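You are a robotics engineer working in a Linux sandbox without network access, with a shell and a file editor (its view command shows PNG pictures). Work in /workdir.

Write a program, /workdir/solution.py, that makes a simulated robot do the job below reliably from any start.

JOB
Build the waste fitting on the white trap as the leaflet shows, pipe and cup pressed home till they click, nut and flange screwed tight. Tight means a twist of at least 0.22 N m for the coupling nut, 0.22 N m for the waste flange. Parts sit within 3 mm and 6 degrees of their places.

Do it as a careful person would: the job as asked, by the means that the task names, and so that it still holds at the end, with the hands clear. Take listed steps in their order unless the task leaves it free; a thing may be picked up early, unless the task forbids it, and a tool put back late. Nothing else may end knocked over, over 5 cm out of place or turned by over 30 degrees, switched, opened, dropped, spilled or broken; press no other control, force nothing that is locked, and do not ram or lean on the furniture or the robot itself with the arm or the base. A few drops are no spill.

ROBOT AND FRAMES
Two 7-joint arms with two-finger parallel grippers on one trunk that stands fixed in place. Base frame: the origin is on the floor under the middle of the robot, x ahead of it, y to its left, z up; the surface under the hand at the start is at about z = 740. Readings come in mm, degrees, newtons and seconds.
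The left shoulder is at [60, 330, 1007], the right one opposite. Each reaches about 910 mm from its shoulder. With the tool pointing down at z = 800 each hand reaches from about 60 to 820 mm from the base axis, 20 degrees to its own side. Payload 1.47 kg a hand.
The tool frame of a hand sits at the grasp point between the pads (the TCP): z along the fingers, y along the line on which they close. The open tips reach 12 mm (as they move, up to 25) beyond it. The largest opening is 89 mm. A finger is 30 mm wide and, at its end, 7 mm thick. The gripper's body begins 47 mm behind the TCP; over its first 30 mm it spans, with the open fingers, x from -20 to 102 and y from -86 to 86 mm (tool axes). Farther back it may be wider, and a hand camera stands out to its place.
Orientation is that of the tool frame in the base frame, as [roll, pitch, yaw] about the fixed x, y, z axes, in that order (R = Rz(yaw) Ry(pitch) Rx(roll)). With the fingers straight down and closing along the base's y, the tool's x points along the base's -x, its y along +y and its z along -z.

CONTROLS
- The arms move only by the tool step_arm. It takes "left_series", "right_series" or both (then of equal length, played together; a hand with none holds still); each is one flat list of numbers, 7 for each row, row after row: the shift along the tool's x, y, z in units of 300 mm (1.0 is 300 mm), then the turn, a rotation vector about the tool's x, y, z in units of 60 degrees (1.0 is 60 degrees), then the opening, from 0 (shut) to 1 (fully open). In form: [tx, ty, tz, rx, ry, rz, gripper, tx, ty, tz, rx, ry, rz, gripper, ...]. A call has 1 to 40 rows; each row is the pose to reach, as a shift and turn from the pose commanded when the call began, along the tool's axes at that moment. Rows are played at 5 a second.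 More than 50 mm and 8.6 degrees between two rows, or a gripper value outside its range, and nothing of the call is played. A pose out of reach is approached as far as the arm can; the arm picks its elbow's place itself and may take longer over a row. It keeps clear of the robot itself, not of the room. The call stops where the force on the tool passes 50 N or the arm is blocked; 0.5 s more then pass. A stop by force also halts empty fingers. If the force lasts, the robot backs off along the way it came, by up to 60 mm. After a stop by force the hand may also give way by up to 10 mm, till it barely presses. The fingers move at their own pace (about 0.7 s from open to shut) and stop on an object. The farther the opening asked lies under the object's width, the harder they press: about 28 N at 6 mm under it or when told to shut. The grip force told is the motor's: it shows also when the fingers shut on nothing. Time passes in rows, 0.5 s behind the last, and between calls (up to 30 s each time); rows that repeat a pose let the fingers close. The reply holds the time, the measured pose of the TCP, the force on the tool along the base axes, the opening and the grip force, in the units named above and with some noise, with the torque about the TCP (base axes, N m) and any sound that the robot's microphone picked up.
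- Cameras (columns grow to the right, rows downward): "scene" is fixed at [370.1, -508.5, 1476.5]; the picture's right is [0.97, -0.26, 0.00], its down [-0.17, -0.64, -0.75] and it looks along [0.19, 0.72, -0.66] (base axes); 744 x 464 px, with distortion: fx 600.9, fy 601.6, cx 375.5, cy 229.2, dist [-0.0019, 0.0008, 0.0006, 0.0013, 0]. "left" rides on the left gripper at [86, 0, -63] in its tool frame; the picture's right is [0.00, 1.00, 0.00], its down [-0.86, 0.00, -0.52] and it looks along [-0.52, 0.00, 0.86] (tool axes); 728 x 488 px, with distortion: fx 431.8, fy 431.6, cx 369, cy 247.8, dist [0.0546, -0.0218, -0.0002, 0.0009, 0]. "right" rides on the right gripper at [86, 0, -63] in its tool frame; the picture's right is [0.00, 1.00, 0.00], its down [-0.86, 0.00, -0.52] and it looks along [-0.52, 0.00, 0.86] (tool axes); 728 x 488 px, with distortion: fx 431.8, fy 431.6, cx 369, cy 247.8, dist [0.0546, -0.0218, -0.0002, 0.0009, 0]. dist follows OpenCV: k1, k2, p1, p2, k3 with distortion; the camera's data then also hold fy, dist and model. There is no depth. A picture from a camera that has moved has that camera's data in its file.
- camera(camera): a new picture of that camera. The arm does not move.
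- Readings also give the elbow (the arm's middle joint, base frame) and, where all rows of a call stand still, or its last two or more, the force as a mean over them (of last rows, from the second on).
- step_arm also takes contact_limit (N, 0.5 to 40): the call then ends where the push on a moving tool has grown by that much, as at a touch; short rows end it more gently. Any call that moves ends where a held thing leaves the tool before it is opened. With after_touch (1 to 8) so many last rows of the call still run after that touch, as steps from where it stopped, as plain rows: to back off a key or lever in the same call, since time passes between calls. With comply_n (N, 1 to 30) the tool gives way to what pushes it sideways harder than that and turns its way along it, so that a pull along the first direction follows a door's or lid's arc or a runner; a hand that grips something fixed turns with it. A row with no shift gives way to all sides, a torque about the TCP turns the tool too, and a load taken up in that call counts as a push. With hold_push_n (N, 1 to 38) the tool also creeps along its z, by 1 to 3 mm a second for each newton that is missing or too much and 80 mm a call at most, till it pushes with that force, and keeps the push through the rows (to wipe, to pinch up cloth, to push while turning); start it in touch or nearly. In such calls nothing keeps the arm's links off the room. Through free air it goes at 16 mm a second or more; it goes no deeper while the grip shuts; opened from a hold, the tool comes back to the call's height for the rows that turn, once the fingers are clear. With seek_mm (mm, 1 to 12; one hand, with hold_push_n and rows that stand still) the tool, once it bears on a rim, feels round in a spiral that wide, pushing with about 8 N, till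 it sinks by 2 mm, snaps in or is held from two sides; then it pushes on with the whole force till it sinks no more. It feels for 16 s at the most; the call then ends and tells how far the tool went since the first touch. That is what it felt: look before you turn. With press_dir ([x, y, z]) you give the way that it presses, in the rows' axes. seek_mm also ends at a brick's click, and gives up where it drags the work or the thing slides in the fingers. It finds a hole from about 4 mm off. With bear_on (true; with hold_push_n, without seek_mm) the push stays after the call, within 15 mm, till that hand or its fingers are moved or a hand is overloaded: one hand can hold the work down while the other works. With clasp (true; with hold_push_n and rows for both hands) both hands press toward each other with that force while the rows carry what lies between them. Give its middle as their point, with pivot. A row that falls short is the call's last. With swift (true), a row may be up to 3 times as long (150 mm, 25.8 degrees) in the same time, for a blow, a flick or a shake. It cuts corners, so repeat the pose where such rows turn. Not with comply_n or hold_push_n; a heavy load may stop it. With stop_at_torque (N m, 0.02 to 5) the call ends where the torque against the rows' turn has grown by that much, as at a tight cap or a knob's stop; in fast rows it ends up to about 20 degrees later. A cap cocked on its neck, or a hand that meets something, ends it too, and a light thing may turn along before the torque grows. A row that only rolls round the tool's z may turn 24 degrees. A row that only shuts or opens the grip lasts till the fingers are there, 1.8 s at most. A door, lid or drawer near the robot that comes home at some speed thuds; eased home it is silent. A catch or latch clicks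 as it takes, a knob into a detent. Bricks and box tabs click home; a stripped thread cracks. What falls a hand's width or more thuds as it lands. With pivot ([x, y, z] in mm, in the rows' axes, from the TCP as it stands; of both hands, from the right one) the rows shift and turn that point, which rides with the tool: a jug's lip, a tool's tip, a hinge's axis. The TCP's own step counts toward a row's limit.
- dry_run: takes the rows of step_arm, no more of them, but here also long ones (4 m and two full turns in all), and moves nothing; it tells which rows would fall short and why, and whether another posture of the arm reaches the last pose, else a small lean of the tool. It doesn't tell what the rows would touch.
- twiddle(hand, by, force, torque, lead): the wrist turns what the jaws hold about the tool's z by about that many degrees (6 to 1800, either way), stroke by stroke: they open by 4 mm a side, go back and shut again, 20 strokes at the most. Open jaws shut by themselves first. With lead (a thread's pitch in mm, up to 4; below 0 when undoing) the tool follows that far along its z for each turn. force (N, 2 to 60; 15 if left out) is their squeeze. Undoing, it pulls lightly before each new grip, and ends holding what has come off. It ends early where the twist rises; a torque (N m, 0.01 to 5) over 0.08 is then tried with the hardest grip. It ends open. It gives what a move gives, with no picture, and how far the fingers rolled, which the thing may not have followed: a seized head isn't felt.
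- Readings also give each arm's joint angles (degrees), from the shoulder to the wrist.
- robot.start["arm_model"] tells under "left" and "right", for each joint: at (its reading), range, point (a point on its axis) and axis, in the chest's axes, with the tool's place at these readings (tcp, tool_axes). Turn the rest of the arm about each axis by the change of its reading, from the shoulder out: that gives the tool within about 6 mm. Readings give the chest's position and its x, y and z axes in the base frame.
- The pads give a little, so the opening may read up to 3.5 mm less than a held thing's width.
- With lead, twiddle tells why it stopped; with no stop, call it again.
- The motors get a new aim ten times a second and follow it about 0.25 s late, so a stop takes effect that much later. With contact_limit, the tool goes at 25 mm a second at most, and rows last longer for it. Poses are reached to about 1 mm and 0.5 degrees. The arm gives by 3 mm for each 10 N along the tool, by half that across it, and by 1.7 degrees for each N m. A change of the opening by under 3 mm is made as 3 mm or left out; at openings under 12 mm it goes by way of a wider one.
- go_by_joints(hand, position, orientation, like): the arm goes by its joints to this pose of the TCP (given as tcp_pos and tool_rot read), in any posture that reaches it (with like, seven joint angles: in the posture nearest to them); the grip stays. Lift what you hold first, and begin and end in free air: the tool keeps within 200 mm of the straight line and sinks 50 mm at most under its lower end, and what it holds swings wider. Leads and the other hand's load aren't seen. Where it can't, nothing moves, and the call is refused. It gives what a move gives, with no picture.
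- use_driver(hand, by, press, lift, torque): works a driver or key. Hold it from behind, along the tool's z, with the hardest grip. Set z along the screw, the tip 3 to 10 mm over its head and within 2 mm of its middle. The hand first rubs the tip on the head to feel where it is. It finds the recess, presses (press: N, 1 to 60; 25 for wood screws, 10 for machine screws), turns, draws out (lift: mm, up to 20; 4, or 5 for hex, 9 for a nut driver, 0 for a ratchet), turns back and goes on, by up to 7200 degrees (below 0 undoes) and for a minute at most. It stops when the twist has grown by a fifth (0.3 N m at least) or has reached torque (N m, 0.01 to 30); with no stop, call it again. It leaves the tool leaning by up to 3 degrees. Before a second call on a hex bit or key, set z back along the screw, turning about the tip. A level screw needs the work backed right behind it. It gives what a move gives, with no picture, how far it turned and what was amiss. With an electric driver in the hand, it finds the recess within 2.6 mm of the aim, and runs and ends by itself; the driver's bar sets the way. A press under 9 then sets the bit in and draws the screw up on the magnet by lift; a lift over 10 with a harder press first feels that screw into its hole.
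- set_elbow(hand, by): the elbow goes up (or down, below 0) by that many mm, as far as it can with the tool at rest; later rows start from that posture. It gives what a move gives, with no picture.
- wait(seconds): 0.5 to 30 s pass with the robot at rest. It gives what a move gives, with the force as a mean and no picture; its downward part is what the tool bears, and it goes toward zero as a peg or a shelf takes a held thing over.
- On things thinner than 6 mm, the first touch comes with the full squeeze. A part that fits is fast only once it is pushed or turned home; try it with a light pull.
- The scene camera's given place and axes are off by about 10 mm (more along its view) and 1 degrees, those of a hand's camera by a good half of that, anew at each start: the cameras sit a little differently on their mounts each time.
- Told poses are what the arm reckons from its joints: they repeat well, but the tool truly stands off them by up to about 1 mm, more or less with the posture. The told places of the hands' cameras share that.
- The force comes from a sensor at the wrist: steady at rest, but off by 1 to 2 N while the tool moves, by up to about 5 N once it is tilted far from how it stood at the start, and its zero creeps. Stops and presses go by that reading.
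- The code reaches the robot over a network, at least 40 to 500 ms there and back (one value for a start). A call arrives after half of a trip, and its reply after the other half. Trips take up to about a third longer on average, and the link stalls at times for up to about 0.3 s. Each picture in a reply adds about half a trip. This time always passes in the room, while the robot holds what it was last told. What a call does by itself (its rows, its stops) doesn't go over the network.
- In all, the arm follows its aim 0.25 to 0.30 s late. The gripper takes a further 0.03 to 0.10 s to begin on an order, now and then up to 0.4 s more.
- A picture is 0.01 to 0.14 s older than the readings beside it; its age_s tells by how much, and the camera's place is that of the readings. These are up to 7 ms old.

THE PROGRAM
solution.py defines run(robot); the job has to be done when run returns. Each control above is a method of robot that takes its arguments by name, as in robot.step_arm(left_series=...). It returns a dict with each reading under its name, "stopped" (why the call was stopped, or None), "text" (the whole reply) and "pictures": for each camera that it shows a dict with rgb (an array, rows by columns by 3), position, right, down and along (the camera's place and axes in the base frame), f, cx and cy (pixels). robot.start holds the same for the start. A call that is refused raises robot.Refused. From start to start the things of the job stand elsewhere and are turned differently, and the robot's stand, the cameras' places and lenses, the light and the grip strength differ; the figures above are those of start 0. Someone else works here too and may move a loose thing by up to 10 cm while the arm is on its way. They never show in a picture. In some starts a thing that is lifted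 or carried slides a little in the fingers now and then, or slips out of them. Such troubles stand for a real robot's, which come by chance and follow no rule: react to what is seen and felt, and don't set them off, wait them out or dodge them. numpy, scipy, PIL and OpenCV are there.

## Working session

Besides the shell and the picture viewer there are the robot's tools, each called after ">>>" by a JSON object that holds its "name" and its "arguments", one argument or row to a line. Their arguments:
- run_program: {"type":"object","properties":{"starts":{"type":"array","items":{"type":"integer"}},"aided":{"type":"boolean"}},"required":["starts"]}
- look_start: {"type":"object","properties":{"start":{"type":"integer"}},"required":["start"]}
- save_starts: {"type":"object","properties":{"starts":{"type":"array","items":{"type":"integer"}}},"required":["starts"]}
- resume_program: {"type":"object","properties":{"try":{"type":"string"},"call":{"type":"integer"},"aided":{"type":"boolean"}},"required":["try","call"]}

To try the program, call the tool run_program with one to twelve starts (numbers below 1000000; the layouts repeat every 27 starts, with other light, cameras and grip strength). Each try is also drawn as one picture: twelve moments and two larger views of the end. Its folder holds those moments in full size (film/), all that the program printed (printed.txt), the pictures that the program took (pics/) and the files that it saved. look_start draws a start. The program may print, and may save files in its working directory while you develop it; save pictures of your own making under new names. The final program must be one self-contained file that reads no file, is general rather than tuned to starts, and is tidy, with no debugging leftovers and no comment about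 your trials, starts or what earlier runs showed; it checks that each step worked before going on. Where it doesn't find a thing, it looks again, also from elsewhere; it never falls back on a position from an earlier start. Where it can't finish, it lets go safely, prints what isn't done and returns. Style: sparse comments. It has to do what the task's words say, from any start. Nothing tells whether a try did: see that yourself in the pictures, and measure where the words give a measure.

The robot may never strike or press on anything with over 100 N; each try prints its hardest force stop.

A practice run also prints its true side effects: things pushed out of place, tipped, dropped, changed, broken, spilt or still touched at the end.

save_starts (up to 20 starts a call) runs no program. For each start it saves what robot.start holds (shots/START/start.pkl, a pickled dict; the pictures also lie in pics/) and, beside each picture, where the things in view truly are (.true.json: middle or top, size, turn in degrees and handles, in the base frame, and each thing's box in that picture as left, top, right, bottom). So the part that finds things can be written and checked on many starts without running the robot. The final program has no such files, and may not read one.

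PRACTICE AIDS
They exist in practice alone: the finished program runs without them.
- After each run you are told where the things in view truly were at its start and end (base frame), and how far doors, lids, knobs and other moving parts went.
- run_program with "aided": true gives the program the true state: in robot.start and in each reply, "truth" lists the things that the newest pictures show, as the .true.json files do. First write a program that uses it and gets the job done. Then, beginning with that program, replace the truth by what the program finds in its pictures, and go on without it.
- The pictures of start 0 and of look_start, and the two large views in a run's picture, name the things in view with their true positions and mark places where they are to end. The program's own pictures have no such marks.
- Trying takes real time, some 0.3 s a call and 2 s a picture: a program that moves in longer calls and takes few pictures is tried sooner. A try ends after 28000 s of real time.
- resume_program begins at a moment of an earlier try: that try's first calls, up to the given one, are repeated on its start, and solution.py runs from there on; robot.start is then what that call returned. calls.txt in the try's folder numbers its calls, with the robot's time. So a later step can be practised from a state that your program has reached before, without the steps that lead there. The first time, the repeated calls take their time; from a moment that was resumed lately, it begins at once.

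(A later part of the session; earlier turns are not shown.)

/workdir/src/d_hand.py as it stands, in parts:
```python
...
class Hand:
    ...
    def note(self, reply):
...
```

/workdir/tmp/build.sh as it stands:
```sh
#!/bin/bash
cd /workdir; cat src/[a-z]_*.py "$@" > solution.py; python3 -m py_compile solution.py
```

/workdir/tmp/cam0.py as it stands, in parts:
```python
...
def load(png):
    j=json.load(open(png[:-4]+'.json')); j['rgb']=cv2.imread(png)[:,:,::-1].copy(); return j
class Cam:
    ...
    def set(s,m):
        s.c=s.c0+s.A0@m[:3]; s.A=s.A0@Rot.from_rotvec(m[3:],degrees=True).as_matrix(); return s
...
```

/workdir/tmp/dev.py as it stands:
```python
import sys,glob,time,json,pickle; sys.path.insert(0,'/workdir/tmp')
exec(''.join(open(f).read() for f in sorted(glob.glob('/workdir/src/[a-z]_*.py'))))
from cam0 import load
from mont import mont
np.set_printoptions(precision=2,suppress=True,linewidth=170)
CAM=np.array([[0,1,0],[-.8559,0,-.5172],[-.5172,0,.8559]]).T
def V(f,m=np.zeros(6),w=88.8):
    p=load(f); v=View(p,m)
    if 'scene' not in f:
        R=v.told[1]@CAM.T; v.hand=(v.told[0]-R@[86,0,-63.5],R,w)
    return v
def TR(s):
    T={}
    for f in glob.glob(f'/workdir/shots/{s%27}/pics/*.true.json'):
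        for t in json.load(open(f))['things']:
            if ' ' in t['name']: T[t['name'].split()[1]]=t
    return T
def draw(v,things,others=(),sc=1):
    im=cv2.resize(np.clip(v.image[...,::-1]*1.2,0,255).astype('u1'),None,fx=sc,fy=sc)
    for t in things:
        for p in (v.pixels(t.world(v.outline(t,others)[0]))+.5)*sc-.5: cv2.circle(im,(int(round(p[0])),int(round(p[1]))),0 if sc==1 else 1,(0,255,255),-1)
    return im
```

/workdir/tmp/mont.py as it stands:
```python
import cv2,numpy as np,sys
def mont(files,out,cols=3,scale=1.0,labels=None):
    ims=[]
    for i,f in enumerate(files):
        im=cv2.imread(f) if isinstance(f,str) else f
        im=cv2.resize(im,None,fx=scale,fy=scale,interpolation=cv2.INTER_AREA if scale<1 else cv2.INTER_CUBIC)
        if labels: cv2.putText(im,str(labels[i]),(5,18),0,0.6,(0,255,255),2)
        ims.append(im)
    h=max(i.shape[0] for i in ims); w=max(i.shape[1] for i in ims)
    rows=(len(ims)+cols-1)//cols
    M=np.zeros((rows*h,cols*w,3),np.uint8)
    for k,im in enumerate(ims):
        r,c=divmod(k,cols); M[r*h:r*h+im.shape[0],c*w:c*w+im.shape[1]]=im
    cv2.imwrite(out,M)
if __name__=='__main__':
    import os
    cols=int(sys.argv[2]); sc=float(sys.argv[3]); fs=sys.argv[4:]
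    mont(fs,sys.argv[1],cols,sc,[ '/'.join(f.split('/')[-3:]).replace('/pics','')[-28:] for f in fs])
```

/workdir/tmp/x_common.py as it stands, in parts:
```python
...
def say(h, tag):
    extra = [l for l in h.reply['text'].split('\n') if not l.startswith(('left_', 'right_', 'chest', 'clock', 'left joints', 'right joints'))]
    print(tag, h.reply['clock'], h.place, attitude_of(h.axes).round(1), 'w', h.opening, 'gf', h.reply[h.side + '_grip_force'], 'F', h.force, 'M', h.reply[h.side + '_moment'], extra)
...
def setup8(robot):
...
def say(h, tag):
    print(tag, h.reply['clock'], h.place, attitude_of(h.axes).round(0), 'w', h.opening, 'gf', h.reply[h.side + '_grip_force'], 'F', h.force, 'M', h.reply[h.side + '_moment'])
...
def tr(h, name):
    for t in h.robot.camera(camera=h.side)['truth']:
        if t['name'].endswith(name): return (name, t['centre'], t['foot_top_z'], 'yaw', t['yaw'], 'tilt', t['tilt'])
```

>>> {"name": "resume_program", "arguments": {
  "try": "runs/028_start8",
  "call": 288,
  "aided": true
}}

```text
start 8: the program ran to its end; ended at 559 s after 37 calls; force stops 0; side effects: none; picture: runs/029_start8/film.png
truly, at the start (base frame, mm): pipe seal middle [680.0, -43.0, 744.0], turned -177.0 degrees; waste gasket middle [401.0, -64.0, 744.0], turned 22.0 degrees; basin plug middle [478.0, 103.0, 755.0], turned 108.0 degrees; tail pipe middle [668.0, 343.0, 756.0], turned 76.0 degrees; coupling nut middle [572.0, 280.0, 751.0], turned 167.0 degrees; waste cup middle [368.0, 38.0, 762.0], turned -33.0 degrees; waste flange middle [795.0, -257.0, 754.0], turned -97.0 degrees; leaflet middle [887.0, 98.0, 873.0], turned -93.0 degrees
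truly, at the end (base frame, mm): waste gasket middle [600.0, 50.0, 908.0], turned 112.0 degrees; basin plug middle [599.0, 51.0, 916.0], turned -41.0 degrees; tail pipe middle [600.0, 50.0, 842.0], turned 58.0 degrees; coupling nut middle [600.0, 50.0, 833.0], turned -164.0 degrees; waste cup middle [600.0, 50.0, 886.0], turned 58.0 degrees; waste flange middle [600.0, 50.0, 906.0], turned -75.0 degrees; leaflet middle [887.0, 98.0, 873.0], turned -93.0 degrees
  >> 510.9 ['taken']
  >> 510.9 ['taken']
spot plug 0.71 [478.48 103.31 754.75] [ 0. -0.  1.]
at 530.4 [478.7 104.  783.2] [120.  -0.   0.] w 54.3 gf 0.1 F [0.  0.1 0. ] M [-0.03, 0.0, -0.01]
shut 532.0 [478.7 104.  783.2] [120.  -0.   0.] w 39.7 gf 27.5 F [-0.2 -0.1  0.2] M [-0.02, -0.05, -0.01]
lifted 533.5 [477.8 103.4 843.4] [120.  -0.   0.] w 39.7 gf 28.1 F [ 0.1  0.3 -0.4] M [-0.07, 0.02, -0.02]
inhand [-0.39 -0.4  43.95] [-0. -0. -1.] -> [-1.72  0.1  43.99] [ 0.02 -0.01 -1.  ] 0.7
inhand [-1.72  0.1  43.99] [ 0.02 -0.01 -1.  ] -> [-2.1  -0.31 43.9 ] [ 0.02 -0.01 -1.  ] 0.76
over 541.5 [600.5  48.8 967.8] [-30.   1.   0.] w 39.7 gf 27.9 F [-0.3  0.1 -0.4] M [-0.04, -0.06, -0.01]
     foot [  0.02  -0.37 183.57]
  >> 543.8 ['stopped in row 9 (left hand): the force on the tool changed by as much as was asked']
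down 543.8 [600.   49.1 959.3] [-30.   1.   0.] w 39.7 gf 27.2 F [-0.1  0.  -0.5] M [-0.02, -0.01, -0.01]
     foot [ -0.48  -0.07 175.07]
('plug', [601.0, 49.0, 932.0], [915.0, 948.0], 'yaw', -41.0, 'tilt', 2)
('plug', [600.0, 50.0, 916.0], [900.0, 931.0], 'yaw', -41.0, 'tilt', 0)
('plug', [600.0, 50.0, 916.0], [900.0, 931.0], 'yaw', -41.0, 'tilt', 0)
  >> 551.5 ['stopped in row 6 (left hand): the force on the tool changed by as much as was asked']
touch 551.5 [600.3  49.4 956.1] [-30.  -0.   0.] w 14.0 gf 0.1 F [-0.2  0.3  1. ] M [-0.1, -0.01, -0.02]
press 553.8 [600.3  49.3 956. ] [-30.   0.   0.] w 14.0 gf 0.0 F [-1.2  0.9 10.3] M [-0.01, 0.06, -0.02]
('plug', [600.0, 50.0, 915.0], [900.0, 931.0], 'yaw', -41.0, 'tilt', 0)
press 556.2 [600.1  49.4 955.9] [-30.   0.   0.] w 14.0 gf 0.1 F [-0.2 -0.7 19.4] M [-0.02, 0.01, 0.0]
('plug', [600.0, 50.0, 915.0], [900.0, 931.0], 'yaw', -41.0, 'tilt', 0)
('plug', [599.0, 51.0, 916.0], [900.0, 931.0], 'yaw', -41.0, 'tilt', 0)
```

View /workdir/runs/029_start8/film.png

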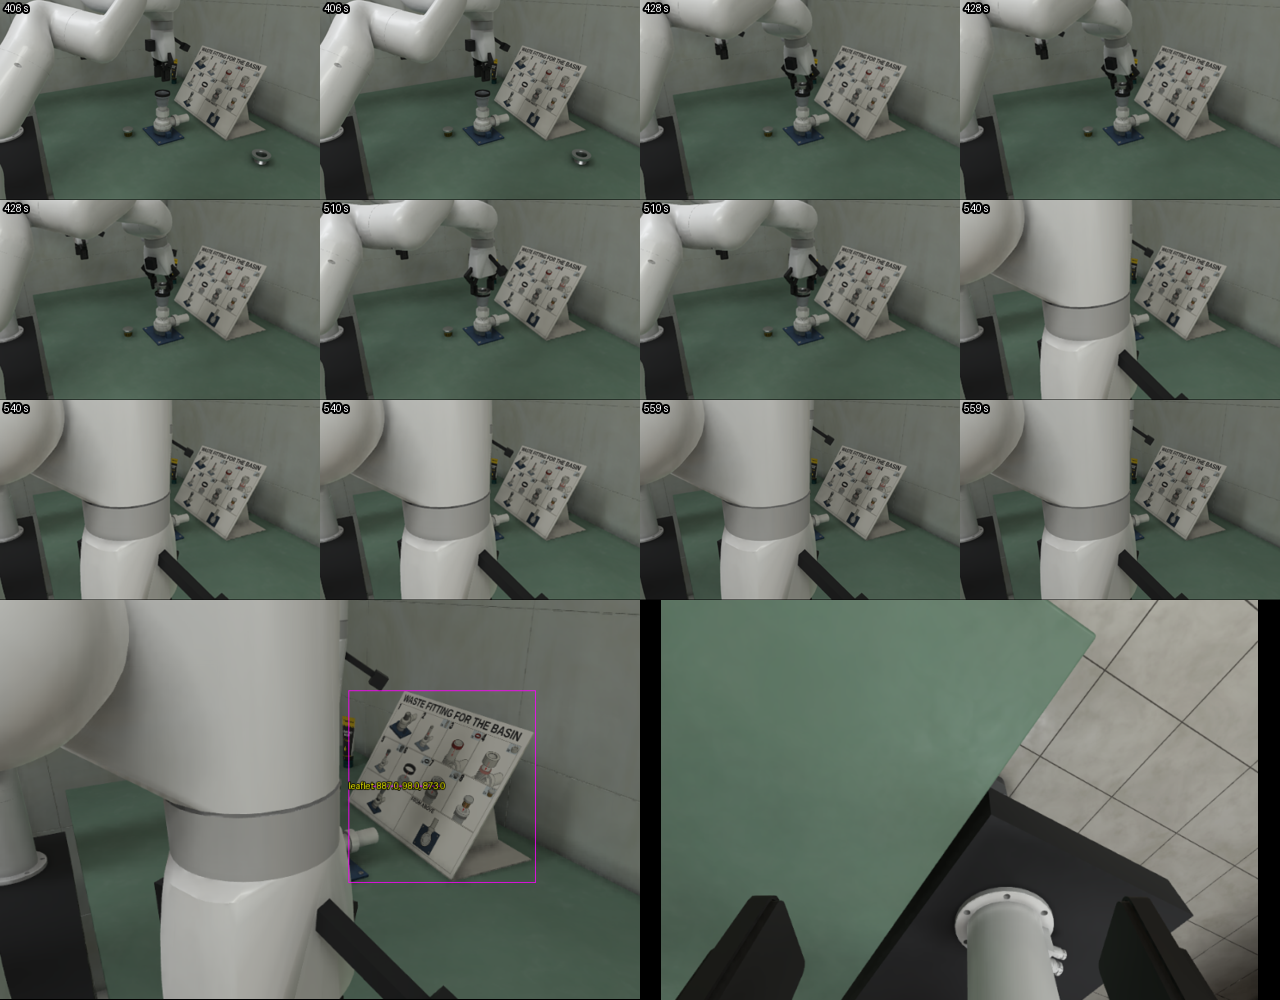

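```bash
cd /workdir
cat > tmp/x3.py <<'E'
def run(robot):
    L, R, b = setup8(robot)
    for t in (0.25, 0.3, 0.4, 0.5, 0.7, 1.0):
        r = R.note(robot.twiddle(hand='right', by=90, force=20, torque=t, lead=2.0)); say(R, 'twiddle %s' % t); print(tr(R, 'flange'), tr(R, 'cup'))
E
tmp/build.sh tmp/x_common.py tmp/x3.py
```

```text
(no output)
```

>>> {"name": "resume_program", "arguments": {
  "try": "runs/028_start8",
  "call": 288,
  "aided": true
}}

```text
start 8: the program ran to its end; ended at 586 s after 18 calls; force stops 0; side effects: none; picture: runs/030_start8/film.png
truly, at the start (base frame, mm): pipe seal middle [680.0, -43.0, 744.0], turned -177.0 degrees; waste gasket middle [401.0, -64.0, 744.0], turned 22.0 degrees; basin plug middle [478.0, 103.0, 755.0], turned 108.0 degrees; tail pipe middle [668.0, 343.0, 756.0], turned 76.0 degrees; coupling nut middle [572.0, 280.0, 751.0], turned 167.0 degrees; waste cup middle [368.0, 38.0, 762.0], turned -33.0 degrees; waste flange middle [795.0, -257.0, 754.0], turned -97.0 degrees; leaflet middle [887.0, 98.0, 873.0], turned -93.0 degrees
truly, at the end (base frame, mm): waste gasket middle [600.0, 50.0, 908.0], turned 112.0 degrees; basin plug middle [478.0, 103.0, 755.0], turned 108.0 degrees; tail pipe middle [600.0, 50.0, 842.0], turned 58.0 degrees; coupling nut middle [600.0, 50.0, 833.0], turned -164.0 degrees; waste cup middle [600.0, 50.0, 886.0], turned 58.0 degrees; waste flange middle [600.0, 50.0, 906.0], turned -78.0 degrees; leaflet middle [887.0, 98.0, 873.0], turned -93.0 degrees
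  >> 510.9 ['taken']
  >> 510.9 ['taken']
  >> 522.6 ['fingers rolled: 0.0', 'strokes: 2', 'stopped: the twist at the wrist rose to the torque asked for']
twiddle 0.25 522.6 [599.7  50.8 929.5] [-76.  -0.  -0.] w 72.1 gf 0.1 F [ 0.  -0.2  0.4] M [0.06, 0.03, 0.01]
('flange', [600.0, 50.0, 906.0], [892.0, 920.0], 'yaw', -77.0, 'tilt', 0) ('cup', [600.0, 50.0, 886.0], [863.0, 908.0], 'yaw', 58.0, 'tilt', 0)
  >> 534.3 ['fingers rolled: 1.0', 'strokes: 2', 'stopped: the twist at the wrist rose to the torque asked for']
twiddle 0.3 534.3 [599.7  51.5 929.6] [-77.  -0.  -0.] w 72.1 gf 0.0 F [ 0.3 -0.1  0.1] M [0.03, 0.08, 0.0]
('flange', [600.0, 50.0, 906.0], [892.0, 920.0], 'yaw', -77.0, 'tilt', 0) ('cup', [600.0, 50.0, 886.0], [863.0, 908.0], 'yaw', 58.0, 'tilt', 0)
  >> 546.0 ['fingers rolled: 1.0', 'strokes: 2', 'stopped: the twist at the wrist rose to the torque asked for']
twiddle 0.4 546.0 [599.6  51.1 929.7] [-78.  -0.  -0.] w 72.1 gf 0.1 F [0.7 0.1 0.3] M [0.0, 0.13, 0.0]
('flange', [600.0, 50.0, 906.0], [892.0, 920.0], 'yaw', -77.0, 'tilt', 0) ('cup', [600.0, 50.0, 886.0], [863.0, 908.0], 'yaw', 58.0, 'tilt', 0)
  >> 558.1 ['fingers rolled: 1.0', 'strokes: 2', 'stopped: the twist at the wrist rose to the torque asked for']
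twiddle 0.5 558.1 [599.5  51.9 929.9] [-78.  -0.  -0.] w 72.1 gf 0.0 F [-0.1 -0.3  0. ] M [0.07, 0.02, 0.0]
('flange', [600.0, 50.0, 906.0], [892.0, 920.0], 'yaw', -77.0, 'tilt', 0) ('cup', [600.0, 50.0, 886.0], [863.0, 908.0], 'yaw', 58.0, 'tilt', 0)
  >> 569.8 ['fingers rolled: 1.0', 'strokes: 2', 'stopped: the twist at the wrist rose to the torque asked for']
twiddle 0.7 569.8 [599.4  52.3 930.1] [-79.  -0.  -0.] w 72.4 gf 0.0 F [ 0.3 -0.5  0.1] M [0.1, 0.08, 0.0]
('flange', [600.0, 50.0, 906.0], [892.0, 920.0], 'yaw', -77.0, 'tilt', 0) ('cup', [600.0, 50.0, 886.0], [863.0, 908.0], 'yaw', 58.0, 'tilt', 0)
  >> 586.0 ['fingers rolled: 90.0', 'strokes: 2']
twiddle 1.0 586.0 [599.9  50.4 929.8] [-107.   -0.    0.] w 72.9 gf 0.1 F [ 0.2 -0.2  0.2] M [0.06, 0.06, 0.0]
('flange', [600.0, 50.0, 906.0], [892.0, 920.0], 'yaw', -78.0, 'tilt', 0) ('cup', [600.0, 50.0, 886.0], [863.0, 908.0], 'yaw', 58.0, 'tilt', 0)
```

```bash
cd /workdir
cat > tmp/t6.py <<'E'
from dev import *
S={}
for s in range(27):
    for n,t in TR(s).items(): S.setdefault(n,set()).add((tuple(t['size']),tuple(t['foot_top_z'])))
print(S)
names=set()
for f in glob.glob('shots/*/pics/*.true.json'):
    for t in json.load(open(f))['things']: names.add(t['name'])
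print(names)
E
python3 tmp/t6.py; python3 tmp/mont.py tmp/m.png 3 0.7 shots/1/pics/*scene.png shots/9/pics/*scene.png shots/26/pics/*scene.png runs/029_start8/pics/$(ls runs/029_start8/pics | grep left.png | tail -1) runs/028_start8/pics/$(ls runs/028_start8/pics | grep right.png | tail -6 | head -1) runs/026_start8/pics/$(ls runs/026_start8/pics | grep left.png | tail -13 | head -1)
```

```text
{'seal': {((39.0, 39.0, 8.0), (740.0, 748.0))}, 'gasket': {((55.0, 55.0, 9.0), (740.0, 749.0))}, 'plug': {((40.0, 40.0, 31.0), (740.0, 771.0))}, 'pipe': {((31.0, 31.0, 72.0), (734.0, 778.0)), ((31.0, 31.0, 72.0), (740.0, 771.0))}, 'nut': {((49.0, 49.0, 22.0), (740.0, 762.0))}, 'cup': {((54.0, 54.0, 45.0), (740.0, 785.0))}, 'flange': {((58.0, 58.0, 28.0), (740.0, 768.0))}}
{'waste gasket', 'coupling nut', 'tail pipe', 'leaflet', 'waste cup', 'waste flange', 'basin plug', 'pipe seal'}
```

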